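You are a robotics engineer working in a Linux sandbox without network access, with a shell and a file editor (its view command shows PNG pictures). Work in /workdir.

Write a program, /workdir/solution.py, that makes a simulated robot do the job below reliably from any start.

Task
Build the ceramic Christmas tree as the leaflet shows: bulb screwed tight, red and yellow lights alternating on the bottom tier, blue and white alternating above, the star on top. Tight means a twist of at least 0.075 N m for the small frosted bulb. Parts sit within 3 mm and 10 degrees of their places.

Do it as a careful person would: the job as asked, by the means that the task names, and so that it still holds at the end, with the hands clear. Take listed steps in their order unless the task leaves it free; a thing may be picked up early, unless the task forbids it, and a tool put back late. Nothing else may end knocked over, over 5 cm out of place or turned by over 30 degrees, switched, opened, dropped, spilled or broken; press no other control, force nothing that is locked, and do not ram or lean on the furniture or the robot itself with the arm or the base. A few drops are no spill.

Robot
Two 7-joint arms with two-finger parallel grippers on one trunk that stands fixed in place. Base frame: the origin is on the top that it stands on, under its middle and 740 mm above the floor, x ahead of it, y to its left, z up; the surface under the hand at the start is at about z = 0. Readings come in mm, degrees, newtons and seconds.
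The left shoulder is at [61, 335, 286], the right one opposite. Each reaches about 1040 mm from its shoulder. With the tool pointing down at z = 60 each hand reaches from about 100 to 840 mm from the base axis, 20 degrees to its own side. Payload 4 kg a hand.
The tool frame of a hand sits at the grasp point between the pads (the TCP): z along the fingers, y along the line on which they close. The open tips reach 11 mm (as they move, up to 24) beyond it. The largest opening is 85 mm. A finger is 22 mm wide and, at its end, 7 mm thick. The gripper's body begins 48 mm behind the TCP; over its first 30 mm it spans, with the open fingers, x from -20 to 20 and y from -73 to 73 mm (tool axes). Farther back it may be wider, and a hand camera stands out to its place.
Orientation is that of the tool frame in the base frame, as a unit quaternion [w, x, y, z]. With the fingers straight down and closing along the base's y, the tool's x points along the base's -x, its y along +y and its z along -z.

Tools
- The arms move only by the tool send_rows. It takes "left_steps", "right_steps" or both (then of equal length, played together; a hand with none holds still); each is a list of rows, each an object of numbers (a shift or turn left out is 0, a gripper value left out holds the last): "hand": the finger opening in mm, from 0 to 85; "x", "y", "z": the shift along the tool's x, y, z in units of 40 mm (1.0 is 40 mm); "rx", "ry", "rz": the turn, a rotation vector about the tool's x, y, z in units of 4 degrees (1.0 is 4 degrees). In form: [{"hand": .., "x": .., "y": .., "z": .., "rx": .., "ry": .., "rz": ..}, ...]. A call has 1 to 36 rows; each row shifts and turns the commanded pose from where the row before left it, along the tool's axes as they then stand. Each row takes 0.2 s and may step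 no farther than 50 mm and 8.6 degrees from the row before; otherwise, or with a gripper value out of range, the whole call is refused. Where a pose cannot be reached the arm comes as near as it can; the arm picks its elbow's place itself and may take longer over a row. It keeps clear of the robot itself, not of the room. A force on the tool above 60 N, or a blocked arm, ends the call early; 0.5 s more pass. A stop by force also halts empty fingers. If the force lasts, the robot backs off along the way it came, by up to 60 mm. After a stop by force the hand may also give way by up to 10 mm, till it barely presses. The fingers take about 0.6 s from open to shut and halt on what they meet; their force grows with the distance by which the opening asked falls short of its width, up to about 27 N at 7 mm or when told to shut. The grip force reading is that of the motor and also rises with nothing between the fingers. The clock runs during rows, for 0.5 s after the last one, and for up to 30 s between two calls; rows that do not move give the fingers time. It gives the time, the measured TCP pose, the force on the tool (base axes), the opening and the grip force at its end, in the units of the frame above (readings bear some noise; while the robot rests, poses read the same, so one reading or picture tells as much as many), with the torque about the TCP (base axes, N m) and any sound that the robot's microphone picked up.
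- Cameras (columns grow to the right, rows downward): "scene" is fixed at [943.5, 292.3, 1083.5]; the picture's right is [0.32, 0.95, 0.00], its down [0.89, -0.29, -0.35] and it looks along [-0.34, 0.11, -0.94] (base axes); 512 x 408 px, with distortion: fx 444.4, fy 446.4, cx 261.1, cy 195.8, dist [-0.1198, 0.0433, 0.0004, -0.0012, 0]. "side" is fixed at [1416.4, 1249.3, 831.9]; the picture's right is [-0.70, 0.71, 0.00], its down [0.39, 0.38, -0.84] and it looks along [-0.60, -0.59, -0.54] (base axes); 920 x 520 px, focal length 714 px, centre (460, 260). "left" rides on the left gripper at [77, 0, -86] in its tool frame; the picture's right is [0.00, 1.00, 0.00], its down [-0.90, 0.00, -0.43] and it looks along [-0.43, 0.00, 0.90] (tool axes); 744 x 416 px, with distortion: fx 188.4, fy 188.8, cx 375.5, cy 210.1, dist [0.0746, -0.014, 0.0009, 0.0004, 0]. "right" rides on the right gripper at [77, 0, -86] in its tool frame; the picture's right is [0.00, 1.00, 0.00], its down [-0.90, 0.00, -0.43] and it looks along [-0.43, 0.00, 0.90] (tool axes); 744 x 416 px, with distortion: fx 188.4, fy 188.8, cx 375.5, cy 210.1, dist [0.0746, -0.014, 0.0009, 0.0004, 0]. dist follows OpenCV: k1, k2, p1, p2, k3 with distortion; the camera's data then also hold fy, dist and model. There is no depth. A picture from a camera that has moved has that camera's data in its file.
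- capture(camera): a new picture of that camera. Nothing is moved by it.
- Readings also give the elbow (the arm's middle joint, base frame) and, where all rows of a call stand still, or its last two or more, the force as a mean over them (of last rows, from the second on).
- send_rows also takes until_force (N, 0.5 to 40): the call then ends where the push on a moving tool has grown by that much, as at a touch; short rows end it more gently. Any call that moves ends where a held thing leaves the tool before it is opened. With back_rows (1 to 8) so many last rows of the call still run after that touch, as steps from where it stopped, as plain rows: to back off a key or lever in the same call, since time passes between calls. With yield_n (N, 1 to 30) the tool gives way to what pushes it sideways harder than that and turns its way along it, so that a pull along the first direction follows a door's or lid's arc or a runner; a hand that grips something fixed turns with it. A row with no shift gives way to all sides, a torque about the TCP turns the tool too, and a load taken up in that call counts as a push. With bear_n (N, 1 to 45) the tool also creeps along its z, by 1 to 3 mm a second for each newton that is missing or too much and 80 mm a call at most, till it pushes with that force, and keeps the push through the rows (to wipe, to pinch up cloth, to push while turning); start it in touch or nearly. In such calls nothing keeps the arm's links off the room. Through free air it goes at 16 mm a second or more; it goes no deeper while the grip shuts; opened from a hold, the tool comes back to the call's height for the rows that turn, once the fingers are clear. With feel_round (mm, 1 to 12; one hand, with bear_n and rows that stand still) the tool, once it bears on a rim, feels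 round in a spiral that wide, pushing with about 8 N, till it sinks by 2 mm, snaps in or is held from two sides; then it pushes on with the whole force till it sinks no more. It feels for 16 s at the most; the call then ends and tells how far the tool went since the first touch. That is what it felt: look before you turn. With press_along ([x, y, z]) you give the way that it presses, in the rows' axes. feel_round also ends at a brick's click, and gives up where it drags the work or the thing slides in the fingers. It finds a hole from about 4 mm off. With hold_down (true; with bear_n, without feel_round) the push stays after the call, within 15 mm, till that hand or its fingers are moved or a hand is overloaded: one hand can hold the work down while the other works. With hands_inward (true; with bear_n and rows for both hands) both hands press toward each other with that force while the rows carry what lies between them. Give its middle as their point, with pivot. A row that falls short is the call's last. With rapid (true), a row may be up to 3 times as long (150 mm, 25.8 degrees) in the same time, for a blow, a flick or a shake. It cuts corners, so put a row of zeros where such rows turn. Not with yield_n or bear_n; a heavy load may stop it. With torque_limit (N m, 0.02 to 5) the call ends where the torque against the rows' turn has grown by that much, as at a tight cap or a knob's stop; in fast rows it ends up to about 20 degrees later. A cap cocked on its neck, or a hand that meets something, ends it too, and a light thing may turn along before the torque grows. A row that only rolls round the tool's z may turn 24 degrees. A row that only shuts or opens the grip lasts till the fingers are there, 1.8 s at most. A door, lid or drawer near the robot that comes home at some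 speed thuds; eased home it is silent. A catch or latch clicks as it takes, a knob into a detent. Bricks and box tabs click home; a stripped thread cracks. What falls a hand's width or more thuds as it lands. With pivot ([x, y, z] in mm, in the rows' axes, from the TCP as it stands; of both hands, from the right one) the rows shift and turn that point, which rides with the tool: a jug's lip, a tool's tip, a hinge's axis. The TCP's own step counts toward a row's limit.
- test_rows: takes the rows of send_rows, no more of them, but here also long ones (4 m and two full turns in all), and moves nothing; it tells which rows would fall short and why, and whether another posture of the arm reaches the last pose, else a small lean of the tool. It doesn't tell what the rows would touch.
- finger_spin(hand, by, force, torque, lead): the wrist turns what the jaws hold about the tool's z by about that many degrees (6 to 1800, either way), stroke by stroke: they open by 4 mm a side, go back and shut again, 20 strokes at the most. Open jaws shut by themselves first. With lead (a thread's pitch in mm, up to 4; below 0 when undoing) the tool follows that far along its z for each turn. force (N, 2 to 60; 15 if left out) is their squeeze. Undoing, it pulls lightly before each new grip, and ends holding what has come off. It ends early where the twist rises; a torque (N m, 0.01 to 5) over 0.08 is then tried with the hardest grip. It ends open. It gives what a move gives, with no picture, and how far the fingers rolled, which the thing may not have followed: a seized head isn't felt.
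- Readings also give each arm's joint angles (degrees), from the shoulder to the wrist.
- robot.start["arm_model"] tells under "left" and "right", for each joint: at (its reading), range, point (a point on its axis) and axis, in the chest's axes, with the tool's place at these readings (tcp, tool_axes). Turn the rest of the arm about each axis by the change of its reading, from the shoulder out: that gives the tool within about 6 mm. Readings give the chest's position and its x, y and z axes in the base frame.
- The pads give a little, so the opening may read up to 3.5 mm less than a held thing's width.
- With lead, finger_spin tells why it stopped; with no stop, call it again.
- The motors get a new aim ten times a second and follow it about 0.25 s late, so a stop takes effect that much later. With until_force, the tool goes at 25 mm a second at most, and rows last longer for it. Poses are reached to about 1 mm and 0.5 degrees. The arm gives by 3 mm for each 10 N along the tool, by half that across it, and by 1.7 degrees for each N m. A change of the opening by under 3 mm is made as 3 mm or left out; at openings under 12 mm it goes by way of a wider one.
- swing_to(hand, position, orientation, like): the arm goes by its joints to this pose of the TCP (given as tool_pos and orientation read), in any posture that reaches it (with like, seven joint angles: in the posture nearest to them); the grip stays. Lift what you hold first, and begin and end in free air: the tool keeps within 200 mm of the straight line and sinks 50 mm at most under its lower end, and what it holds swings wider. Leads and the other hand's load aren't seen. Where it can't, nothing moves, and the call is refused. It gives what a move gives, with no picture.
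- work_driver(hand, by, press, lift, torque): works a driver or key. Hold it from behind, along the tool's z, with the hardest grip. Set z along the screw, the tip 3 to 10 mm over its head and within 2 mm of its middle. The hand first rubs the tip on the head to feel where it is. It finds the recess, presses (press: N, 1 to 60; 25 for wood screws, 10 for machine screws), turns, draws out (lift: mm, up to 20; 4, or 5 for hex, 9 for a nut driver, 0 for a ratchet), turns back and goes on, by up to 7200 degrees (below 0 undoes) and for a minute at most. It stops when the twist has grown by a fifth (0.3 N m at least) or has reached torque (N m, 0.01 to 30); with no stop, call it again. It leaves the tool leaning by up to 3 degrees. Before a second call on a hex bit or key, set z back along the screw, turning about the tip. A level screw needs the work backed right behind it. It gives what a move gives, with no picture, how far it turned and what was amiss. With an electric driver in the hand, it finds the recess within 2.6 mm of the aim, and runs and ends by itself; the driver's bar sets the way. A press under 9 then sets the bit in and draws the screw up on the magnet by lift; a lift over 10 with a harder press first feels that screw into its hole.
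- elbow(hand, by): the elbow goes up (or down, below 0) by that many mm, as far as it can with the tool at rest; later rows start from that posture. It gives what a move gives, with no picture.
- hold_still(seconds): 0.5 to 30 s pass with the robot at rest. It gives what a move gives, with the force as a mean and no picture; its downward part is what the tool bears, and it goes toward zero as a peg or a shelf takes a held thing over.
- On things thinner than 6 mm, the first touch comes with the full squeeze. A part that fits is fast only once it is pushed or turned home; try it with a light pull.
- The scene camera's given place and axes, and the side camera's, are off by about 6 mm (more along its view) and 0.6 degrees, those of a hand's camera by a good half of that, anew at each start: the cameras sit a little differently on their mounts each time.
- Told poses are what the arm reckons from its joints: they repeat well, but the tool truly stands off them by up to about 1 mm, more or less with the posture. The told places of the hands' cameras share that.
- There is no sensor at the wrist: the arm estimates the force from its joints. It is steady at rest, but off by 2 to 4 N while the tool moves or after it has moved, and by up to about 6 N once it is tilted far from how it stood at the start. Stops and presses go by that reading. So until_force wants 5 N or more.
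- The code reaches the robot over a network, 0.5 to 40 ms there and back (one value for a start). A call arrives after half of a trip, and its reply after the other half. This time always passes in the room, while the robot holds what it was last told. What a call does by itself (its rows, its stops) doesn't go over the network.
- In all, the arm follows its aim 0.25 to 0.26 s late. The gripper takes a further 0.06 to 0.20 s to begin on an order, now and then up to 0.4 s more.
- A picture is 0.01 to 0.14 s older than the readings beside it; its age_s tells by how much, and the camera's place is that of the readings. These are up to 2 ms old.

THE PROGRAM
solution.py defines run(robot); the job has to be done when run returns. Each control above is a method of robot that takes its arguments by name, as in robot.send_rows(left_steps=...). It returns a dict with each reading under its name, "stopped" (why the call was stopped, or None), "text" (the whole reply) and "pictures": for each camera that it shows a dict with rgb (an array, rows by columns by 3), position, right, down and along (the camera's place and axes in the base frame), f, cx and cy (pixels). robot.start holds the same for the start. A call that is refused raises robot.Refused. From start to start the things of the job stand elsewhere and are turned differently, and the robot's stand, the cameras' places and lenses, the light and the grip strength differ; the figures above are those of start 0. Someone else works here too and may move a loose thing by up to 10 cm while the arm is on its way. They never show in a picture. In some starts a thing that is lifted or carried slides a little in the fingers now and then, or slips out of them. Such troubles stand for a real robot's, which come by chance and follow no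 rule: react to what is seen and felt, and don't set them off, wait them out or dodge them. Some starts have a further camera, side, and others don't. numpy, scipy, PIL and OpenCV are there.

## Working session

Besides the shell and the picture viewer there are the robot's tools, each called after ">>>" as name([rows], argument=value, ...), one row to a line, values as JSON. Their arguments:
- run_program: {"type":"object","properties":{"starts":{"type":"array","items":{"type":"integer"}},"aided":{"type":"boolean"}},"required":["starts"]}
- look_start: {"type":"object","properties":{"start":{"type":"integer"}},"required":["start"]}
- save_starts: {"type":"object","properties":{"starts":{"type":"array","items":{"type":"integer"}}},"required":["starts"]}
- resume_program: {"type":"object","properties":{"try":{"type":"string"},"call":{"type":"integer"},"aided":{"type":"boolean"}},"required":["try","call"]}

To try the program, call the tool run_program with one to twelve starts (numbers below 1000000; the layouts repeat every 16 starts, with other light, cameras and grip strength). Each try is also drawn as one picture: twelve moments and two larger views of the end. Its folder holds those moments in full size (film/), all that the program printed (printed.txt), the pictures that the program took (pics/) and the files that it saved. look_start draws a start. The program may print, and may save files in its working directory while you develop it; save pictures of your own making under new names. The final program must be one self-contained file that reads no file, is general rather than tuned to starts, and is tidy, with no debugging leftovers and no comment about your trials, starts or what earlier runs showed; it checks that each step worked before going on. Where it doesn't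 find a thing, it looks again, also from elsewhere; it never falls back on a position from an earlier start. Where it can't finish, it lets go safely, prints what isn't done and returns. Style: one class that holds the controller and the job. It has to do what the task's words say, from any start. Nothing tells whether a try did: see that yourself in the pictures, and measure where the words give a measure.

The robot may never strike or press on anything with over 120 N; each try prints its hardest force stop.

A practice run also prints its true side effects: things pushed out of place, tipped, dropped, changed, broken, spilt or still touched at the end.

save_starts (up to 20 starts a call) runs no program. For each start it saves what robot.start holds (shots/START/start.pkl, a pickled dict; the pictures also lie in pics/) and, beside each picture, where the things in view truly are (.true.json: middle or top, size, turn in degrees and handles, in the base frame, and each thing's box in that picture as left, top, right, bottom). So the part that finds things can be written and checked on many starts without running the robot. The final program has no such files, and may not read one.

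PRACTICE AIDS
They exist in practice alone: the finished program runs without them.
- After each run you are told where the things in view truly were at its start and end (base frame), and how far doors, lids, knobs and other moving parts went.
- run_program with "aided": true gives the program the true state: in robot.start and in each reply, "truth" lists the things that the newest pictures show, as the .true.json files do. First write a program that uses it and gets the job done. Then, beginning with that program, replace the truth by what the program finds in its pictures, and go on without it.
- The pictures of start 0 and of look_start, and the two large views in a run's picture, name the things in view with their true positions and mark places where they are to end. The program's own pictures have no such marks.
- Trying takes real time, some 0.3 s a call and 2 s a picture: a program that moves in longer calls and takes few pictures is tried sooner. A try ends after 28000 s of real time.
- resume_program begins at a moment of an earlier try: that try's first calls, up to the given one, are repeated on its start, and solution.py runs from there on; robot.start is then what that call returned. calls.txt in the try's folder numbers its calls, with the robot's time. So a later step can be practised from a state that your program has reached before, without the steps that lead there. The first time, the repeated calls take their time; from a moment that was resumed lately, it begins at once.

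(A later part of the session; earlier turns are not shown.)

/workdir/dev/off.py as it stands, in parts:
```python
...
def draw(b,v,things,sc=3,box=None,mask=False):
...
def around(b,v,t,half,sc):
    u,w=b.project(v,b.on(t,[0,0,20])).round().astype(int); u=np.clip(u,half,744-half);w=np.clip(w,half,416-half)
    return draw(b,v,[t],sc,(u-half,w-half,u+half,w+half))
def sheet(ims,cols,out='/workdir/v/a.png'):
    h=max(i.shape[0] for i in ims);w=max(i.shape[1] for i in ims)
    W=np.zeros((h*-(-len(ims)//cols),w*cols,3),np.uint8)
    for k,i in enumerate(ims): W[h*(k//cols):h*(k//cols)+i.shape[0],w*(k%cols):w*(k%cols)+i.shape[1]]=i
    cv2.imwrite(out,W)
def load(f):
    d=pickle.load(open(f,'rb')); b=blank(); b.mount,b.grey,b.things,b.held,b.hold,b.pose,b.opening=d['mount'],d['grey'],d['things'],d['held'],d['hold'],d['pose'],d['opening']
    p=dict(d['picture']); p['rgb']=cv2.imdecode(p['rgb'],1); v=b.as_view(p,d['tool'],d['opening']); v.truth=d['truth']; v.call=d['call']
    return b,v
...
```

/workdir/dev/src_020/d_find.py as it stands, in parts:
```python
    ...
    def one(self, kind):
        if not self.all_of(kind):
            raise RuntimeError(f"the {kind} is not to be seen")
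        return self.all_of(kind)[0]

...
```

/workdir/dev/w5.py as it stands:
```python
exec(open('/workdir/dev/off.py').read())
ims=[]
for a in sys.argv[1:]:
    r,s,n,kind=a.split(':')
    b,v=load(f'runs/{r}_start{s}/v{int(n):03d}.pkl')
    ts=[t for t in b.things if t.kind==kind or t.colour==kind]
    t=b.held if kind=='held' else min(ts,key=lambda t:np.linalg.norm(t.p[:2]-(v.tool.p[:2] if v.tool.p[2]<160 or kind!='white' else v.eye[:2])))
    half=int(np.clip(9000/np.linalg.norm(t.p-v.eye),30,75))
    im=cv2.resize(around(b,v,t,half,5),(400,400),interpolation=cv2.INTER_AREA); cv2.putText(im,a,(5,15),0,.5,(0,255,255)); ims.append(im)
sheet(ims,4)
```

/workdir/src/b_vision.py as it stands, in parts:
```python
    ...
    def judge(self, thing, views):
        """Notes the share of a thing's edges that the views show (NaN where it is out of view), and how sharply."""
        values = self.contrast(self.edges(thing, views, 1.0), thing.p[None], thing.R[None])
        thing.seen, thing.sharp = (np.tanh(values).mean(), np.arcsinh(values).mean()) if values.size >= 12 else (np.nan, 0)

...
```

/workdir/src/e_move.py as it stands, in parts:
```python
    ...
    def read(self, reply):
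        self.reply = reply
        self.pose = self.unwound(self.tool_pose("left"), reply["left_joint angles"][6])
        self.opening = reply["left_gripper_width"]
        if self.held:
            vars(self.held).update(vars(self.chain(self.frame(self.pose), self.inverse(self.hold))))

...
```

>>> run_program(starts=[17,20,23,24,32,33,34,35,37,38,41,43], aided=true)

```text
start 17: the program ran to its end; ended at 696 s after 465 calls; force stops 0; side effects: none; picture: runs/021_start17/film.png
truly, at the start (base frame, mm): white tree base middle [560.0, 461.0, 23.0], turned 96.0 degrees; large tree tier middle [617.0, 107.0, 31.0], turned -88.0 degrees; red peg light middle [465.0, 630.0, 18.0], turned 43.0 degrees; yellow peg light middle [538.0, 805.0, 18.0], turned 15.0 degrees; red peg light middle [650.0, 459.0, 18.0], turned -138.0 degrees; yellow peg light middle [395.0, 511.0, 18.0], turned -179.0 degrees; red peg light middle [574.0, 724.0, 18.0], turned 111.0 degrees; yellow peg light middle [558.0, 564.0, 18.0], turned 171.0 degrees; medium tree tier middle [623.0, 277.0, 29.0], turned 86.0 degrees; blue peg light middle [695.0, 860.0, 18.0], turned 11.0 degrees; white peg light middle [677.0, 549.0, 18.0], turned 69.0 degrees; blue peg light middle [687.0, 588.0, 18.0], turned 141.0 degrees; white peg light middle [693.0, 658.0, 18.0], turned -47.0 degrees; blue peg light middle [719.0, 433.0, 18.0], turned -52.0 degrees; white peg light middle [430.0, 566.0, 18.0], turned 29.0 degrees; pointed tree top middle [460.0, 226.0, 31.0], turned 20.0 degrees
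truly, at the end (base frame, mm): white tree base middle [560.0, 462.0, 23.0], turned 94.0 degrees; large tree tier middle [560.0, 461.0, 63.0], turned -91.0 degrees; red peg light middle [499.0, 497.0, 60.0], turned 41.0 degrees; yellow peg light middle [561.0, 532.0, 60.0], turned 75.0 degrees; red peg light middle [623.0, 496.0, 60.0], turned 165.0 degrees; yellow peg light middle [498.0, 426.0, 60.0], turned -135.0 degrees; red peg light middle [560.0, 390.0, 60.0], turned 36.0 degrees; yellow peg light middle [621.0, 425.0, 60.0], turned -134.0 degrees; medium tree tier middle [560.0, 461.0, 107.0], turned 91.0 degrees; blue peg light middle [516.0, 486.0, 106.0], turned 116.0 degrees; white peg light middle [605.0, 437.0, 106.0], turned 99.0 degrees; blue peg light middle [605.0, 487.0, 106.0], turned 157.0 degrees; white peg light middle [560.0, 512.0, 106.0], turned 45.0 degrees; blue peg light middle [561.0, 411.0, 106.0], turned -171.0 degrees; white peg light middle [517.0, 435.0, 106.0], turned 60.0 degrees; pointed tree top middle [560.0, 461.0, 152.0], turned 31.0 degrees
The tree is built.

start 20: the program ran to its end; ended at 726 s after 490 calls; force stops 0; side effects: none; picture: runs/021_start20/film.png
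truly, at the start (base frame, mm): white tree base middle [550.0, 445.0, 23.0], turned 90.0 degrees; large tree tier middle [498.0, 63.0, 31.0], turned -95.0 degrees; red peg light middle [649.0, 529.0, 18.0], turned 45.0 degrees; yellow peg light middle [632.0, 460.0, 18.0], turned 43.0 degrees; red peg light middle [704.0, 600.0, 18.0], turned -60.0 degrees; yellow peg light middle [450.0, 425.0, 18.0], turned 107.0 degrees; red peg light middle [664.0, 809.0, 18.0], turned -135.0 degrees; yellow peg light middle [415.0, 591.0, 18.0], turned 10.0 degrees; medium tree tier middle [561.0, 250.0, 29.0], turned 18.0 degrees; blue peg light middle [706.0, 844.0, 18.0], turned 40.0 degrees; white peg light middle [560.0, 531.0, 18.0], turned 20.0 degrees; blue peg light middle [741.0, 414.0, 18.0], turned 34.0 degrees; white peg light middle [685.0, 548.0, 18.0], turned -159.0 degrees; blue peg light middle [458.0, 515.0, 18.0], turned 53.0 degrees; white peg light middle [724.0, 506.0, 18.0], turned 162.0 degrees; pointed tree top middle [429.0, 262.0, 31.0], turned -179.0 degrees
truly, at the end (base frame, mm): white tree base middle [550.0, 445.0, 23.0], turned 69.0 degrees; large tree tier middle [549.0, 445.0, 63.0], turned -90.0 degrees; red peg light middle [487.0, 480.0, 60.0], turned -15.0 degrees; yellow peg light middle [549.0, 515.0, 60.0], turned 179.0 degrees; red peg light middle [610.0, 480.0, 60.0], turned -14.0 degrees; yellow peg light middle [487.0, 410.0, 60.0], turned -7.0 degrees; red peg light middle [549.0, 374.0, 60.0], turned 59.0 degrees; yellow peg light middle [610.0, 410.0, 60.0], turned -21.0 degrees; medium tree tier middle [548.0, 444.0, 107.0], turned 32.0 degrees; blue peg light middle [504.0, 468.0, 106.0], turned 161.0 degrees; white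 peg light middle [505.0, 417.0, 106.0], turned -62.0 degrees; blue peg light middle [592.0, 471.0, 106.0], turned 127.0 degrees; white peg light middle [593.0, 420.0, 106.0], turned -128.0 degrees; blue peg light middle [550.0, 393.0, 106.0], turned 12.0 degrees; white peg light middle [547.0, 495.0, 106.0], turned -78.0 degrees; pointed tree top middle [549.0, 445.0, 152.0], turned -179.0 degrees
The tree is built.

start 23: the program ran to its end; ended at 751 s after 497 calls; force stops 0; side effects: none; picture: runs/021_start23/film.png
truly, at the start (base frame, mm): white tree base middle [487.0, 419.0, 23.0], turned 98.0 degrees; large tree tier middle [607.0, 91.0, 31.0], turned 18.0 degrees; red peg light middle [714.0, 561.0, 6.0], turned 92.0 degrees; yellow peg light middle [539.0, 779.0, 18.0], turned -8.0 degrees; red peg light middle [733.0, 494.0, 18.0], turned 48.0 degrees; yellow peg light middle [639.0, 480.0, 18.0], turned -128.0 degrees; red peg light middle [524.0, 583.0, 18.0], turned -49.0 degrees; yellow peg light middle [568.0, 729.0, 18.0], turned -11.0 degrees; medium tree tier middle [629.0, 286.0, 29.0], turned 86.0 degrees; blue peg light middle [615.0, 816.0, 18.0], turned 21.0 degrees; white peg light middle [441.0, 632.0, 18.0], turned -92.0 degrees; blue peg light middle [498.0, 788.0, 18.0], turned 91.0 degrees; white peg light middle [465.0, 634.0, 18.0], turned -1.0 degrees; blue peg light middle [715.0, 783.0, 18.0], turned 65.0 degrees; white peg light middle [640.0, 534.0, 18.0], turned -90.0 degrees; pointed tree top middle [486.0, 287.0, 31.0], turned -102.0 degrees
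truly, at the end (base frame, mm): white tree base middle [486.0, 419.0, 23.0], turned 90.0 degrees; large tree tier middle [486.0, 419.0, 63.0], turned 30.0 degrees; red peg light middle [425.0, 383.0, 60.0], turned -137.0 degrees; yellow peg light middle [424.0, 455.0, 60.0], turned 38.0 degrees; red peg light middle [485.0, 490.0, 60.0], turned 168.0 degrees; yellow peg light middle [487.0, 349.0, 60.0], turned -127.0 degrees; red peg light middle [548.0, 385.0, 60.0], turned -48.0 degrees; yellow peg light middle [547.0, 455.0, 60.0], turned 20.0 degrees; medium tree tier middle [485.0, 419.0, 107.0], turned 29.0 degrees; blue peg light middle [529.0, 393.0, 106.0], turned -101.0 degrees; white peg light middle [529.0, 443.0, 106.0], turned -4.0 degrees; blue peg light middle [486.0, 470.0, 106.0], turned 151.0 degrees; white peg light middle [442.0, 445.0, 106.0], turned -32.0 degrees; blue peg light middle [440.0, 394.0, 106.0], turned -101.0 degrees; white peg light middle [484.0, 368.0, 106.0], turned -150.0 degrees; pointed tree top middle [485.0, 419.0, 152.0], turned -91.0 degrees
The tree is built.

start 24: the program ran to its end; ended at 687 s after 438 calls; force stops 0; side effects: none; picture: runs/021_start24/film.png
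truly, at the start (base frame, mm): white tree base middle [568.0, 443.0, 23.0], turned 78.0 degrees; large tree tier middle [542.0, 72.0, 31.0], turned 88.0 degrees; red peg light middle [463.0, 512.0, 18.0], turned -75.0 degrees; yellow peg light middle [450.0, 621.0, 18.0], turned 116.0 degrees; red peg light middle [570.0, 585.0, 18.0], turned 128.0 degrees; yellow peg light middle [694.0, 517.0, 18.0], turned -22.0 degrees; red peg light middle [722.0, 714.0, 18.0], turned 68.0 degrees; yellow peg light middle [743.0, 549.0, 18.0], turned -92.0 degrees; medium tree tier middle [636.0, 255.0, 29.0], turned -37.0 degrees; blue peg light middle [463.0, 704.0, 18.0], turned -38.0 degrees; white peg light middle [543.0, 775.0, 18.0], turned 19.0 degrees; blue peg light middle [606.0, 840.0, 18.0], turned 100.0 degrees; white peg light middle [608.0, 545.0, 18.0], turned -4.0 degrees; blue peg light middle [728.0, 652.0, 18.0], turned 121.0 degrees; white peg light middle [635.0, 810.0, 18.0], turned 151.0 degrees; pointed tree top middle [489.0, 291.0, 31.0], turned 89.0 degrees
truly, at the end (base frame, mm): white tree base middle [569.0, 443.0, 23.0], turned 72.0 degrees; large tree tier middle [569.0, 442.0, 63.0], turned 90.0 degrees; red peg light middle [631.0, 477.0, 60.0], turned -76.0 degrees; yellow peg light middle [630.0, 407.0, 60.0], turned 177.0 degrees; red peg light middle [569.0, 371.0, 60.0], turned -172.0 degrees; yellow peg light middle [570.0, 514.0, 60.0], turned -2.0 degrees; red peg light middle [508.0, 478.0, 60.0], turned 156.0 degrees; yellow peg light middle [508.0, 407.0, 60.0], turned 59.0 degrees; medium tree tier middle [571.0, 442.0, 107.0], turned -30.0 degrees; blue peg light middle [615.0, 467.0, 106.0], turned -83.0 degrees; white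 peg light middle [571.0, 493.0, 106.0], turned 19.0 degrees; blue peg light middle [527.0, 468.0, 106.0], turned 159.0 degrees; white peg light middle [615.0, 416.0, 106.0], turned 55.0 degrees; blue peg light middle [571.0, 391.0, 106.0], turned 1.0 degrees; white peg light middle [526.0, 416.0, 106.0], turned -76.0 degrees; pointed tree top middle [571.0, 443.0, 152.0], turned 90.0 degrees
The tree is built.

start 32: the program ran to its end; ended at 774 s after 521 calls; force stops 0; side effects: none; picture: runs/021_start32/film.png
truly, at the start (base frame, mm): white tree base middle [532.0, 460.0, 23.0], turned 81.0 degrees; large tree tier middle [551.0, 87.0, 31.0], turned 116.0 degrees; red peg light middle [431.0, 517.0, 18.0], turned -16.0 degrees; yellow peg light middle [615.0, 845.0, 18.0], turned -97.0 degrees; red peg light middle [482.0, 579.0, 18.0], turned -79.0 degrees; yellow peg light middle [711.0, 495.0, 18.0], turned 82.0 degrees; red peg light middle [466.0, 783.0, 18.0], turned 57.0 degrees; yellow peg light middle [690.0, 461.0, 18.0], turned 4.0 degrees; medium tree tier middle [648.0, 283.0, 29.0], turned 106.0 degrees; blue peg light middle [534.0, 358.0, 18.0], turned 169.0 degrees; white peg light middle [473.0, 746.0, 18.0], turned 178.0 degrees; blue peg light middle [713.0, 837.0, 18.0], turned -55.0 degrees; white peg light middle [692.0, 649.0, 18.0], turned 158.0 degrees; blue peg light middle [741.0, 545.0, 18.0], turned -157.0 degrees; white peg light middle [741.0, 454.0, 18.0], turned -99.0 degrees; pointed tree top middle [455.0, 273.0, 31.0], turned 47.0 degrees
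truly, at the end (base frame, mm): white tree base middle [534.0, 460.0, 23.0], turned 74.0 degrees; large tree tier middle [535.0, 460.0, 63.0], turned 120.0 degrees; red peg light middle [464.0, 460.0, 60.0], turned 41.0 degrees; yellow peg light middle [499.0, 398.0, 60.0], turned 67.0 degrees; red peg light middle [571.0, 521.0, 60.0], turned -80.0 degrees; yellow peg light middle [606.0, 459.0, 60.0], turned 142.0 degrees; red peg light middle [570.0, 398.0, 60.0], turned -62.0 degrees; yellow peg light middle [499.0, 521.0, 60.0], turned 35.0 degrees; medium tree tier middle [536.0, 459.0, 107.0], turned 120.0 degrees; blue peg light middle [485.0, 459.0, 106.0], turned -114.0 degrees; white peg light middle [511.0, 415.0, 106.0], turned 117.0 degrees; blue peg light middle [562.0, 415.0, 106.0], turned -161.0 degrees; white peg light middle [510.0, 503.0, 106.0], turned -82.0 degrees; blue peg light middle [561.0, 504.0, 106.0], turned -155.0 degrees; white peg light middle [587.0, 459.0, 106.0], turned -114.0 degrees; pointed tree top middle [535.0, 460.0, 152.0], turned 60.0 degrees
Trouble: the top isn't where it was.
The tree is built.

start 33: the program ran to its end; ended at 717 s after 467 calls; force stops 0; side effects: none; picture: runs/021_start33/film.png
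truly, at the start (base frame, mm): white tree base middle [560.0, 461.0, 23.0], turned 96.0 degrees; large tree tier middle [617.0, 107.0, 31.0], turned -88.0 degrees; red peg light middle [465.0, 630.0, 18.0], turned 43.0 degrees; yellow peg light middle [538.0, 805.0, 18.0], turned 15.0 degrees; red peg light middle [650.0, 459.0, 18.0], turned -138.0 degrees; yellow peg light middle [395.0, 511.0, 18.0], turned -179.0 degrees; red peg light middle [574.0, 724.0, 18.0], turned 111.0 degrees; yellow peg light middle [558.0, 564.0, 18.0], turned 171.0 degrees; medium tree tier middle [623.0, 277.0, 29.0], turned 86.0 degrees; blue peg light middle [695.0, 860.0, 18.0], turned 11.0 degrees; white peg light middle [677.0, 549.0, 18.0], turned 69.0 degrees; blue peg light middle [687.0, 588.0, 18.0], turned 141.0 degrees; white peg light middle [693.0, 658.0, 18.0], turned -47.0 degrees; blue peg light middle [719.0, 433.0, 18.0], turned -52.0 degrees; white peg light middle [430.0, 566.0, 18.0], turned 29.0 degrees; pointed tree top middle [460.0, 226.0, 31.0], turned 20.0 degrees
truly, at the end (base frame, mm): white tree base middle [560.0, 461.0, 23.0], turned 88.0 degrees; large tree tier middle [561.0, 461.0, 63.0], turned -90.0 degrees; red peg light middle [561.0, 532.0, 60.0], turned 43.0 degrees; yellow peg light middle [622.0, 496.0, 60.0], turned 75.0 degrees; red peg light middle [499.0, 425.0, 60.0], turned 13.0 degrees; yellow peg light middle [499.0, 497.0, 60.0], turned 166.0 degrees; red peg light middle [623.0, 425.0, 60.0], turned 80.0 degrees; yellow peg light middle [561.0, 390.0, 60.0], turned 125.0 degrees; medium tree tier middle [561.0, 461.0, 107.0], turned 89.0 degrees; blue peg light middle [517.0, 436.0, 106.0], turned -154.0 degrees; white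 peg light middle [605.0, 485.0, 106.0], turned 8.0 degrees; blue peg light middle [605.0, 434.0, 106.0], turned 126.0 degrees; white peg light middle [560.0, 410.0, 106.0], turned -138.0 degrees; blue peg light middle [562.0, 511.0, 106.0], turned -53.0 degrees; white peg light middle [518.0, 487.0, 106.0], turned 88.0 degrees; pointed tree top middle [561.0, 460.0, 152.0], turned 29.0 degrees
The tree is built.

start 34: the program ran to its end; ended at 675 s after 443 calls; force stops 0; side effects: none; picture: runs/021_start34/film.png
truly, at the start (base frame, mm): white tree base middle [537.0, 458.0, 23.0], turned 90.0 degrees; large tree tier middle [530.0, 114.0, 31.0], turned 86.0 degrees; red peg light middle [502.0, 576.0, 18.0], turned -61.0 degrees; yellow peg light middle [568.0, 665.0, 18.0], turned 71.0 degrees; red peg light middle [435.0, 510.0, 18.0], turned -68.0 degrees; yellow peg light middle [457.0, 662.0, 18.0], turned -145.0 degrees; red peg light middle [425.0, 627.0, 18.0], turned -91.0 degrees; yellow peg light middle [454.0, 558.0, 18.0], turned -152.0 degrees; medium tree tier middle [617.0, 297.0, 29.0], turned 77.0 degrees; blue peg light middle [705.0, 429.0, 18.0], turned -159.0 degrees; white peg light middle [734.0, 366.0, 18.0], turned 26.0 degrees; blue peg light middle [704.0, 602.0, 18.0], turned 146.0 degrees; white peg light middle [688.0, 483.0, 18.0], turned -145.0 degrees; blue peg light middle [621.0, 545.0, 18.0], turned -33.0 degrees; white peg light middle [621.0, 832.0, 18.0], turned 49.0 degrees; pointed tree top middle [469.0, 306.0, 31.0], turned 126.0 degrees
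truly, at the end (base frame, mm): white tree base middle [537.0, 458.0, 23.0], turned 86.0 degrees; large tree tier middle [536.0, 458.0, 63.0], turned 105.0 degrees; red peg light middle [486.0, 408.0, 60.0], turned -121.0 degrees; yellow peg light middle [587.0, 508.0, 60.0], turned 146.0 degrees; red peg light middle [519.0, 527.0, 60.0], turned -99.0 degrees; yellow peg light middle [468.0, 478.0, 60.0], turned -26.0 degrees; red peg light middle [605.0, 440.0, 60.0], turned -174.0 degrees; yellow peg light middle [554.0, 390.0, 60.0], turned -137.0 degrees; medium tree tier middle [537.0, 458.0, 107.0], turned 104.0 degrees; blue peg light middle [524.0, 507.0, 106.0], turned -26.0 degrees; white peg light middle [549.0, 409.0, 106.0], turned -95.0 degrees; blue peg light middle [500.0, 422.0, 106.0], turned 10.0 degrees; white peg light middle [573.0, 493.0, 106.0], turned -116.0 degrees; blue peg light middle [586.0, 444.0, 106.0], turned 25.0 degrees; white peg light middle [487.0, 472.0, 106.0], turned 138.0 degrees; pointed tree top middle [538.0, 458.0, 152.0], turned 135.0 degrees
Trouble: the peg doesn't stand in its place.
The tree is built.

start 35: the program ran to its end; ended at 791 s after 521 calls; force stops 0; side effects: none; picture: runs/021_start35/film.png
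truly, at the start (base frame, mm): white tree base middle [483.0, 439.0, 23.0], turned -87.0 degrees; large tree tier middle [566.0, 63.0, 31.0], turned 3.0 degrees; red peg light middle [677.0, 808.0, 18.0], turned 163.0 degrees; yellow peg light middle [626.0, 823.0, 18.0], turned 138.0 degrees; red peg light middle [648.0, 421.0, 18.0], turned 153.0 degrees; yellow peg light middle [667.0, 537.0, 18.0], turned 149.0 degrees; red peg light middle [727.0, 648.0, 6.0], turned -71.0 degrees; yellow peg light middle [583.0, 766.0, 18.0], turned -16.0 degrees; medium tree tier middle [634.0, 264.0, 29.0], turned 92.0 degrees; blue peg light middle [425.0, 526.0, 18.0], turned -41.0 degrees; white peg light middle [743.0, 824.0, 18.0], turned -9.0 degrees; blue peg light middle [591.0, 633.0, 18.0], turned 106.0 degrees; white peg light middle [587.0, 593.0, 18.0], turned -14.0 degrees; blue peg light middle [584.0, 733.0, 18.0], turned 159.0 degrees; white peg light middle [427.0, 717.0, 18.0], turned -68.0 degrees; pointed tree top middle [488.0, 296.0, 31.0], turned 89.0 degrees
truly, at the end (base frame, mm): white tree base middle [483.0, 440.0, 23.0], turned -94.0 degrees; large tree tier middle [483.0, 440.0, 63.0], turned -30.0 degrees; red peg light middle [484.0, 510.0, 60.0], turned -167.0 degrees; yellow peg light middle [422.0, 475.0, 60.0], turned -102.0 degrees; red peg light middle [545.0, 403.0, 60.0], turned 152.0 degrees; yellow peg light middle [482.0, 369.0, 60.0], turned 132.0 degrees; red peg light middle [421.0, 405.0, 60.0], turned 137.0 degrees; yellow peg light middle [544.0, 475.0, 60.0], turned 14.0 degrees; medium tree tier middle [483.0, 440.0, 107.0], turned 149.0 degrees; blue peg light middle [439.0, 415.0, 106.0], turned 31.0 degrees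; white peg light middle [527.0, 465.0, 106.0], turned -8.0 degrees; blue peg light middle [484.0, 491.0, 106.0], turned 15.0 degrees; white peg light middle [440.0, 466.0, 106.0], turned -45.0 degrees; blue peg light middle [527.0, 414.0, 106.0], turned 128.0 degrees; white peg light middle [482.0, 389.0, 106.0], turned 112.0 degrees; pointed tree top middle [483.0, 439.0, 152.0], turned 89.0 degrees
Trouble: the peg doesn't stand in its place.
The tree is built.

start 37: the program ran to its end; ended at 677 s after 437 calls; force stops 0; side effects: none; picture: runs/021_start37/film.png
truly, at the start (base frame, mm): white tree base middle [559.0, 481.0, 23.0], turned 72.0 degrees; large tree tier middle [520.0, 101.0, 31.0], turned -167.0 degrees; red peg light middle [457.0, 691.0, 18.0], turned -64.0 degrees; yellow peg light middle [409.0, 610.0, 18.0], turned -134.0 degrees; red peg light middle [457.0, 459.0, 18.0], turned -106.0 degrees; yellow peg light middle [690.0, 542.0, 18.0], turned -149.0 degrees; red peg light middle [681.0, 662.0, 18.0], turned -106.0 degrees; yellow peg light middle [489.0, 794.0, 18.0], turned -80.0 degrees; medium tree tier middle [635.0, 292.0, 29.0], turned 92.0 degrees; blue peg light middle [432.0, 723.0, 18.0], turned -58.0 degrees; white peg light middle [671.0, 426.0, 18.0], turned -158.0 degrees; blue peg light middle [697.0, 835.0, 18.0], turned 121.0 degrees; white peg light middle [453.0, 539.0, 18.0], turned 108.0 degrees; blue peg light middle [722.0, 634.0, 18.0], turned -106.0 degrees; white peg light middle [467.0, 756.0, 18.0], turned 17.0 degrees; pointed tree top middle [452.0, 342.0, 31.0], turned 100.0 degrees
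truly, at the end (base frame, mm): white tree base middle [560.0, 481.0, 23.0], turned 69.0 degrees; large tree tier middle [560.0, 482.0, 63.0], turned -165.0 degrees; red peg light middle [611.0, 432.0, 60.0], turned -169.0 degrees; yellow peg light middle [542.0, 413.0, 60.0], turned -30.0 degrees; red peg light middle [492.0, 463.0, 60.0], turned 16.0 degrees; yellow peg light middle [509.0, 531.0, 60.0], turned -150.0 degrees; red peg light middle [578.0, 551.0, 60.0], turned -46.0 degrees; yellow peg light middle [629.0, 501.0, 60.0], turned -140.0 degrees; medium tree tier middle [559.0, 482.0, 107.0], turned 77.0 degrees; blue peg light middle [597.0, 447.0, 106.0], turned 169.0 degrees; white peg light middle [522.0, 516.0, 106.0], turned -20.0 degrees; blue peg light middle [510.0, 466.0, 106.0], turned -56.0 degrees; white peg light middle [608.0, 497.0, 106.0], turned 168.0 degrees; blue peg light middle [570.0, 531.0, 106.0], turned -73.0 degrees; white peg light middle [548.0, 432.0, 106.0], turned -26.0 degrees; pointed tree top middle [559.0, 481.0, 152.0], turned 107.0 degrees
The tree is built.

start 38: the program ran to its end; ended at 720 s after 468 calls; force stops 0; side effects: none; picture: runs/021_start38/film.png
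truly, at the start (base frame, mm): white tree base middle [548.0, 454.0, 23.0], turned 84.0 degrees; large tree tier middle [605.0, 82.0, 31.0], turned -168.0 degrees; red peg light middle [424.0, 367.0, 18.0], turned 71.0 degrees; yellow peg light middle [408.0, 550.0, 18.0], turned -34.0 degrees; red peg light middle [409.0, 499.0, 18.0], turned 142.0 degrees; yellow peg light middle [637.0, 396.0, 18.0], turned 64.0 degrees; red peg light middle [473.0, 667.0, 18.0], turned 38.0 degrees; yellow peg light middle [703.0, 759.0, 18.0], turned -134.0 degrees; medium tree tier middle [618.0, 291.0, 29.0], turned 72.0 degrees; blue peg light middle [488.0, 556.0, 18.0], turned -159.0 degrees; white peg light middle [446.0, 589.0, 18.0], turned -84.0 degrees; blue peg light middle [475.0, 769.0, 18.0], turned 52.0 degrees; white peg light middle [651.0, 470.0, 18.0], turned -70.0 degrees; blue peg light middle [711.0, 850.0, 18.0], turned -65.0 degrees; white peg light middle [655.0, 856.0, 18.0], turned 17.0 degrees; pointed tree top middle [469.0, 249.0, 31.0], turned 106.0 degrees
truly, at the end (base frame, mm): white tree base middle [546.0, 452.0, 23.0], turned 77.0 degrees; large tree tier middle [547.0, 452.0, 63.0], turned -165.0 degrees; red peg light middle [565.0, 520.0, 60.0], turned -49.0 degrees; yellow peg light middle [497.0, 502.0, 60.0], turned -47.0 degrees; red peg light middle [478.0, 434.0, 60.0], turned 142.0 degrees; yellow peg light middle [616.0, 470.0, 60.0], turned 151.0 degrees; red peg light middle [597.0, 401.0, 60.0], turned 53.0 degrees; yellow peg light middle [529.0, 383.0, 60.0], turned 123.0 degrees; medium tree tier middle [546.0, 451.0, 107.0], turned 76.0 degrees; blue peg light middle [583.0, 415.0, 106.0], turned -144.0 degrees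; white peg light middle [534.0, 402.0, 106.0], turned -129.0 degrees; blue peg light middle [558.0, 500.0, 106.0], turned 174.0 degrees; white peg light middle [595.0, 465.0, 106.0], turned -163.0 degrees; blue peg light middle [497.0, 436.0, 106.0], turned 116.0 degrees; white peg light middle [510.0, 486.0, 106.0], turned 106.0 degrees; pointed tree top middle [547.0, 452.0, 152.0], turned 106.0 degrees
The tree is built.

start 41: the program ran to its end; ended at 728 s after 470 calls; force stops 0; side effects: none; picture: runs/021_start41/film.png
truly, at the start (base frame, mm): white tree base middle [667.0, 485.0, 23.0], turned -7.0 degrees; large tree tier middle [542.0, 93.0, 31.0], turned -101.0 degrees; red peg light middle [525.0, 488.0, 18.0], turned 71.0 degrees; yellow peg light middle [582.0, 862.0, 18.0], turned 23.0 degrees; red peg light middle [445.0, 578.0, 18.0], turned 105.0 degrees; yellow peg light middle [576.0, 460.0, 18.0], turned 21.0 degrees; red peg light middle [631.0, 858.0, 18.0], turned 147.0 degrees; yellow peg light middle [742.0, 639.0, 18.0], turned 87.0 degrees; medium tree tier middle [626.0, 307.0, 29.0], turned -10.0 degrees; blue peg light middle [405.0, 396.0, 18.0], turned 9.0 degrees; white peg light middle [432.0, 513.0, 18.0], turned 135.0 degrees; blue peg light middle [555.0, 781.0, 18.0], turned -22.0 degrees; white peg light middle [433.0, 708.0, 18.0], turned -7.0 degrees; blue peg light middle [706.0, 753.0, 18.0], turned -27.0 degrees; white peg light middle [710.0, 575.0, 18.0], turned 177.0 degrees; pointed tree top middle [479.0, 356.0, 31.0], turned 169.0 degrees
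truly, at the end (base frame, mm): white tree base middle [665.0, 484.0, 23.0], turned -19.0 degrees; large tree tier middle [665.0, 484.0, 63.0], turned -105.0 degrees; red peg light middle [596.0, 466.0, 60.0], turned 13.0 degrees; yellow peg light middle [614.0, 534.0, 60.0], turned 104.0 degrees; red peg light middle [715.0, 434.0, 60.0], turned 120.0 degrees; yellow peg light middle [646.0, 415.0, 60.0], turned 21.0 degrees; red peg light middle [683.0, 552.0, 60.0], turned -152.0 degrees; yellow peg light middle [733.0, 502.0, 60.0], turned 72.0 degrees; medium tree tier middle [663.0, 484.0, 107.0], turned -44.0 degrees; blue peg light middle [676.0, 533.0, 106.0], turned -5.0 degrees; white peg light middle [712.0, 498.0, 106.0], turned 59.0 degrees; blue peg light middle [614.0, 470.0, 106.0], turned 54.0 degrees; white peg light middle [627.0, 519.0, 106.0], turned -66.0 degrees; blue peg light middle [699.0, 449.0, 106.0], turned -86.0 degrees; white peg light middle [650.0, 435.0, 106.0], turned 107.0 degrees; pointed tree top middle [663.0, 484.0, 152.0], turned 166.0 degrees
The tree is built.

start 43: the program ran to its end; ended at 559 s after 427 calls; force stops 0; side effects: none; picture: runs/021_start43/film.png
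truly, at the start (base frame, mm): white tree base middle [494.0, 479.0, 23.0], turned -170.0 degrees; large tree tier middle [585.0, 79.0, 31.0], turned -103.0 degrees; red peg light middle [694.0, 451.0, 18.0], turned -37.0 degrees; yellow peg light middle [627.0, 520.0, 18.0], turned 88.0 degrees; red peg light middle [649.0, 444.0, 18.0], turned -14.0 degrees; yellow peg light middle [401.0, 512.0, 18.0], turned -143.0 degrees; red peg light middle [580.0, 849.0, 18.0], turned 134.0 degrees; yellow peg light middle [640.0, 542.0, 6.0], turned 176.0 degrees; medium tree tier middle [631.0, 298.0, 29.0], turned 78.0 degrees; blue peg light middle [584.0, 701.0, 18.0], turned 125.0 degrees; white peg light middle [563.0, 790.0, 18.0], turned 171.0 degrees; blue peg light middle [695.0, 817.0, 18.0], turned -85.0 degrees; white peg light middle [655.0, 408.0, 18.0], turned -5.0 degrees; blue peg light middle [458.0, 588.0, 18.0], turned -141.0 degrees; white peg light middle [532.0, 573.0, 18.0], turned 104.0 degrees; pointed tree top middle [480.0, 245.0, 31.0], turned 1.0 degrees
truly, at the end (base frame, mm): white tree base middle [494.0, 479.0, 23.0], turned -170.0 degrees; large tree tier middle [585.0, 79.0, 31.0], turned -103.0 degrees; red peg light middle [694.0, 451.0, 18.0], turned -37.0 degrees; yellow peg light middle [627.0, 520.0, 18.0], turned 88.0 degrees; red peg light middle [649.0, 444.0, 18.0], turned -14.0 degrees; yellow peg light middle [401.0, 512.0, 18.0], turned -143.0 degrees; red peg light middle [580.0, 849.0, 18.0], turned 134.0 degrees; yellow peg light middle [640.0, 542.0, 6.0], turned 176.0 degrees; medium tree tier middle [631.0, 298.0, 29.0], turned 78.0 degrees; blue peg light middle [584.0, 701.0, 18.0], turned 125.0 degrees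; white peg light middle [563.0, 790.0, 18.0], turned 171.0 degrees; blue peg light middle [695.0, 817.0, 18.0], turned -85.0 degrees; white peg light middle [655.0, 408.0, 18.0], turned -5.0 degrees; blue peg light middle [458.0, 588.0, 18.0], turned -141.0 degrees; white peg light middle [532.0, 573.0, 18.0], turned 104.0 degrees; pointed tree top middle [480.0, 245.0, 31.0], turned 1.0 degrees
Trouble: the bulb didn't come between the fingers.
Trouble: the bulb doesn't stand in its place.
Trouble: a part is not to be seen.
Trouble: a part is not to be seen.
Trouble: a part is not to be seen.
Trouble: a part is not to be seen.
Trouble: a part is not to be seen.
Trouble: a part is not to be seen.
Trouble: a part is not to be seen.
Not done: screwing the bulb tight, setting on the large tier, setting the yellow lights, setting the red lights, setting on the medium tier, setting the white lights, setting the blue lights, setting on the top, setting on the star, checking the tree.
```

```bash
cd /workdir; for s in 43 34 35 32; do echo == $s; grep -B11 -A3 -m2 "TROUBLE" runs/021_start$s/log.txt | cut -c1-210; done; grep -h elbow runs/021_*/log.txt; grep -h "END" runs/021_*/log.txt
```

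```text
== 43
[52|45] CALIB True [3.17, -2.75, 5.44, 0.02, -0.42, 0.09]
[52|45] STOCK 11 missing [] cpu 20 ['large [584.2  79.5   0. ] 0.80', 'medium [629.9 298.4   0. ] 0.77']
[84|56] CALIB True [2.52, -2.34, 5.27, 0.1, -0.31, 0.06]
[84|56] PICK bulb [424.3 724.2  11. ] lying pose [429. 758.  28. -98.   0.  -0.] cost 3.2 open 28.6
[92|60]   v15 refit bulb seen 1.00/3.4 d [-0.4 -1.   0. ] [-0.   0.  -1.3] 
[103|63]     feel short [-0.5 -1.4  1.4] [-0.5, 0.0, 2.2] False
[105|65] TROUBLE the bulb didn't come between the fingers [428.8 755.3  29.4 -99.2  -0.3   0.2] j [-42.  52.  14.  80. -14.  50. -21.]
[112|73] STOCK 3 missing [] cpu 1 ['bulb [396.4 675.   11. ] 1.00']
[112|73] PICK bulb [396.4 675.   11. ] lying pose [ 414.  705.   29. -120.    0.   25.] cost 8.7 open 28.6
[118|77]   v19 refit bulb seen 1.00/3.3 d [ 0.7 -0.8  0. ] [ 0.  -0.   0.4] 
[140|90]   v20 held bulb seen 0.95/1.8 d [-0.1  0.2  1.7] [0.1 2.3 0. ]  w 21.7
[140|90]   insert None [700. 182.  28. -90.  -0.  27.] j [  4.  62.   7.  59. -35.  64. -74.]
[143|92]     poke at [ 0.4 -0.5 -0.2] False
[145|95]   v21 refit bulb seen 0.99/3.0 d [ 4.3 -0.4  0. ] [ 0.  0. -1.] 
[145|95] PICK bulb [704.3 145.6  11. ] lying pose [705. 190.  26.  89.   0. -50.] cost 0.9 open 35.6
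[160|103]   v22 refit bulb seen 0.99/3.1 d [ 0.5  1.  -0. ] [0. 0. 0.] 
[176|115]   v23 held bulb seen 0.95/1.8 d [-1.1 -0.2  0.4] [-0.1 -0.7  0. ]  w 21.3
[176|115]   v23 refit base seen 0.96/2.9 d [0.  0.8 0. ] [0. 0. 0.] err [-1.1  1.2  0. ] truetilt 0
[177|116]   insert base [493. 466.  85.  90.  -0.  40.] j [ 39.  48.  48. 110.  10.  36.  79.]
[180|118]     poke at [-0.2  0.4 -1.2] False
[183|121]   v24 confirm bulb seen 0.30/0.4 d [ 0.4 -0.3 -0. ] 
[183|121] TROUBLE the bulb doesn't stand in its place [ 491.8  465.6  127.1 -269.9   -0.6   39.3] j [ 40.  45.  49. 109.  11.  38.  81.]
[191|130] STOCK 3 missing [('bulb', None)] cpu 1 []
[242|171] STOCK 11 missing [('bulb', None)] cpu 1 []
[242|171] TROUBLE a part is not to be seen [ 559.9  702.9  164.4 -239.9   -0.    -8.1] j [-48.  52. -18.  54.   6.  77.  95.]
== 34
[472|293]   insert medium [548. 413. 129. 104.  -0. -24.] j [-54.  48. -54.  90.  16.  56.  80.]
[477|295]     poke at [ 0.2  0.1 -1.1] False
[480|298]   v53 confirm whitepeg seen 1.00/3.6 d [-0.8  0.7  0. ] err [-0.   1.   0.2] truetilt 0
[480|298] PICK whitepeg [619.2 832.5   0. ]  pose [618. 829.  41.  75.   0.  24.] cost 3.6 open 24.4
[488|304]   v54 refit whitepeg seen 1.00/3.3 d [0.8 0.2 0. ] [0. 0. 0.] err [-1.   0.7  0. ] truetilt 0
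[501|313]   v55 held whitepeg seen 0.91/1.9 d [-1.  -0.2 -0.6] [ 0.2 -0.2  0. ] err [-0.8  0.8  0.9] truetilt 0 w 12.2
[501|313]   v55 refit large seen nan/0.0 d [ 0. -0.  0.] [ 0.  0. -0.] err [-0.1  1.1 -0.5] truetilt 0
[501|313]   v55 refit medium seen 0.98/2.4 d [-0.8  0.6  0.4] [ 0.   0.  -0.1] err [-1.4  1.   0.7] truetilt 0
[502|314]   insert medium [490. 472. 128. 164.  -0.  24.] j [-7. 43.  7. 77.  7. 81. 26.]
[507|316]     poke at [-0.1 -0.   0.3] True
[510|319]   v56 confirm whitepeg seen 0.58/1.6 d [-1.6  0.6  0. ] err [-0.5  0.8  0.7] truetilt 0
[510|319] TROUBLE the peg doesn't stand in its place [ 489.9  471.5  173.3 -195.7    0.1   24. ] j [-8. 42.  7. 75.  7. 84. 27.]
[518|328] STOCK 3 missing [] cpu 1 ['whitepeg [486.9 473.1  88.7] 0.99']
[518|328] PICK bluepeg [619.7 545.8   0. ]  pose [619. 549.  41. 105.   0. -24.] cost 2.3 open 24.4
[526|333]   v60 refit bluepeg seen 1.00/2.4 d [ 0.9 -0.8  0. ] [0. 0. 0.] err [-0.4  0.   0. ] truetilt 0
== 35
[532|334]   insert large [484. 438. 144. -91.   0.  -0.] j [-24.  26. -13. 100.   7.  54. -81.]
[537|336]     poke at [-1.  -0.1  1.5] True
[539|339]   v56 refit medium seen 0.75/1.9 d [ 0.  -0.  -0.4] [0.  0.  0.1] err [ 0.7 -0.3  0.2] truetilt 0
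[539|339] PICK whitepeg [586.9 593.    0. ]  pose [589. 593.  40. 180.   0.  14.] cost 4.3 open 24.4
[548|344]   v57 refit whitepeg seen 0.82/2.3 d [-1.1 -0.6  0. ] [0. 0. 0.] err [-1.3 -0.6  0. ] truetilt 0
[560|352]   v58 held whitepeg seen 0.93/1.7 d [0.2 0.3 0.4] [-0.2 -0.3  0. ] err [-0.7 -0.2 -0.2] truetilt 0 w 12.5
[560|352]   v58 refit large seen nan/0.0 d [ 0.  0. -0.] [ 0.  0. -0.] err [-0.1 -0.5 -0.5] truetilt 0
[560|352]   v58 refit medium seen 1.00/2.3 d [-0.4 -0.4  0.1] [0. 0. 0.] err [ 0.2 -0.7  0.2] truetilt 0
[561|353]   insert medium [441. 463. 129. 150.  -0.  14.] j [-19.  30. -10.  99.  15.  62.  32.]
[565|355]     poke at [-0.3  0.5 -0.9] False
[568|358]   v59 confirm whitepeg seen 0.52/1.2 d [-1.3  2.4  0. ] err [-0.7  0.1  0.2] truetilt 0
[568|358] TROUBLE the peg doesn't stand in its place [ 440.3  463.6  170.8 -210.5    0.1   13.7] j [-19.  29. -10.  97.  15.  66.  33.]
[577|367] STOCK 3 missing [] cpu 1 ['whitepeg [439.3 464.   88.2] 0.94']
[577|367] PICK whitepeg [426.9 716.8   0. ]  pose [427. 713.  41. -90.   0. -24.] cost 3.1 open 24.4
[591|375]   v63 refit whitepeg seen 1.00/3.2 d [0.5 0.3 0. ] [0. 0. 0.] err [0.4 0.1 0. ] truetilt 0
== 32
[670|435]   v69 confirm bluepeg seen 1.00/2.5 d [ 0.5 -0.1 -0. ] err [-0.  -0.8  0.7] truetilt 0
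[670|435] PICK bluepeg [618.9 589.4  10. ]  pose [620. 587.  50. 120.   0.  14.] cost 3.0 open 24.4
[678|441]   v70 refit bluepeg seen 1.00/2.8 d [-0.5  0.3  0. ] [0. 0. 0.] err [-0.6  0.7 -1. ] truetilt 0
[688|449]   v71 held bluepeg seen 0.98/1.7 d [-0.4 -0.1 -0.4] [ 0.1 -0.1  0. ] err [-1.5 -0.3 -0.7] truetilt 1 w 12.5
[688|449]   v71 refit large seen nan/0.0 d [0.  0.  0.2] [ 0.  0. -0.] err [ 0.5 -0.  -0.5] truetilt 0
[688|449]   v71 refit medium seen 0.97/2.4 d [-0.3 -0.7 -0.3] [0.  0.  0.6] err [ 0.7 -1.   0.6] truetilt 0
[690|450]   insert medium [ 487.  459.  128. -180.   -0.   14.] j [-10.  37.   7.  86.   0.  71.  16.]
[694|452]     poke at [ 0.2  0.  -0.8] True
[697|455]   v72 confirm bluepeg seen 0.97/2.0 d [ 0.4 -0.   0. ] err [-1.3 -0.   0.6] truetilt 0
[697|455] PICK top [455.4 273.1   0. ]  pose [ 455.  273.   70. -178.    0.   -0.] cost 0.1 open 37.6
[700|458]   v73 refit top seen 0.05/0.1 d [0. 0. 0.] [0. 0. 0.] err [ 28.4 -89.9   0. ] truetilt 0
[700|458] TROUBLE the top isn't where it was [ 455.1  273.   124.9 -178.3    0.3    0.1] j [ 10.  26.   3. 111.  -2.  43.  -7.]
[706|465] STOCK 3 missing [] cpu 1 ['top [427.5 362.6  -0. ] 0.92']
[706|465] PICK top [427.5 362.6  -0. ]  pose [ 427.  363.   70. -175.    0.   -0.] cost 0.1 open 37.6
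[710|468]   v77 refit top seen 0.93/2.3 d [-0.5 -0.2  0.1] [ 0.   0.  -0.3] err [ 0.  -0.6  0.1] truetilt 0
[637|403]     elbow 409.0 409.0 [692. 862.  72.  15.   0.  24.]
[634|402]     elbow 406.9 406.9 [ 739.  821.   73. -150.    0.  -24.]
[636|400]     elbow 399.0 399.0 [706. 848.  71.  15.   0.  24.]
[696|466] END cpu 56
[726|491] END cpu 60
[751|498] END cpu 61
[687|439] END cpu 55
[774|522] END cpu 64
[717|468] END cpu 62
[675|444] END cpu 58
[791|522] END cpu 68
[677|438] END cpu 56
[720|469] END cpu 62
[728|471] END cpu 55
[558|428] END cpu 60
```

```bash
cd /workdir; export OMP_NUM_THREADS=1; python3 dev/w5.py 021:43:15:bulb 021:43:19:bulb 021:43:23:held 021:43:24:bulb 021:34:56:white 021:35:59:white; cp v/a.png v/b.png; python3 - <<'E'
exec(open('/workdir/dev/off.py').read())
ims=[]
b0,_=load('runs/021_start43/v024.pkl'); t=b0.one('bulb')
for n in (24,25,26,27):
    b,v=load(f'runs/021_start43/v{n:03d}.pkl'); b.judge(t,[v]); print(n,t.seen,t.sharp)
    ims.append(around(b,v,t,40,5))
b,v=load('runs/021_start43/v015.pkl'); ims.append(draw(b,v,b.things,1,(172,8,572,408)))
b,v=load('runs/021_start43/v016.pkl'); ims.append(draw(b,v,b.things,1,(172,8,572,408)))
b,v=load('runs/021_start35/v059.pkl'); ims.append(draw(b,v,b.things,2,(272,8,472,208)))
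b,v=load('runs/021_start34/v056.pkl'); ims.append(draw(b,v,b.things,2,(272,8,472,208)))
sheet(ims,4)
E
```

```text
24 0.26706069552620515 0.3798506135029455
25 -0.05186053211511165 0.04024528853455432
26 -0.02611745328764018 -0.07170125709249466
27 0.22450956502787545 0.5354631444983404
```

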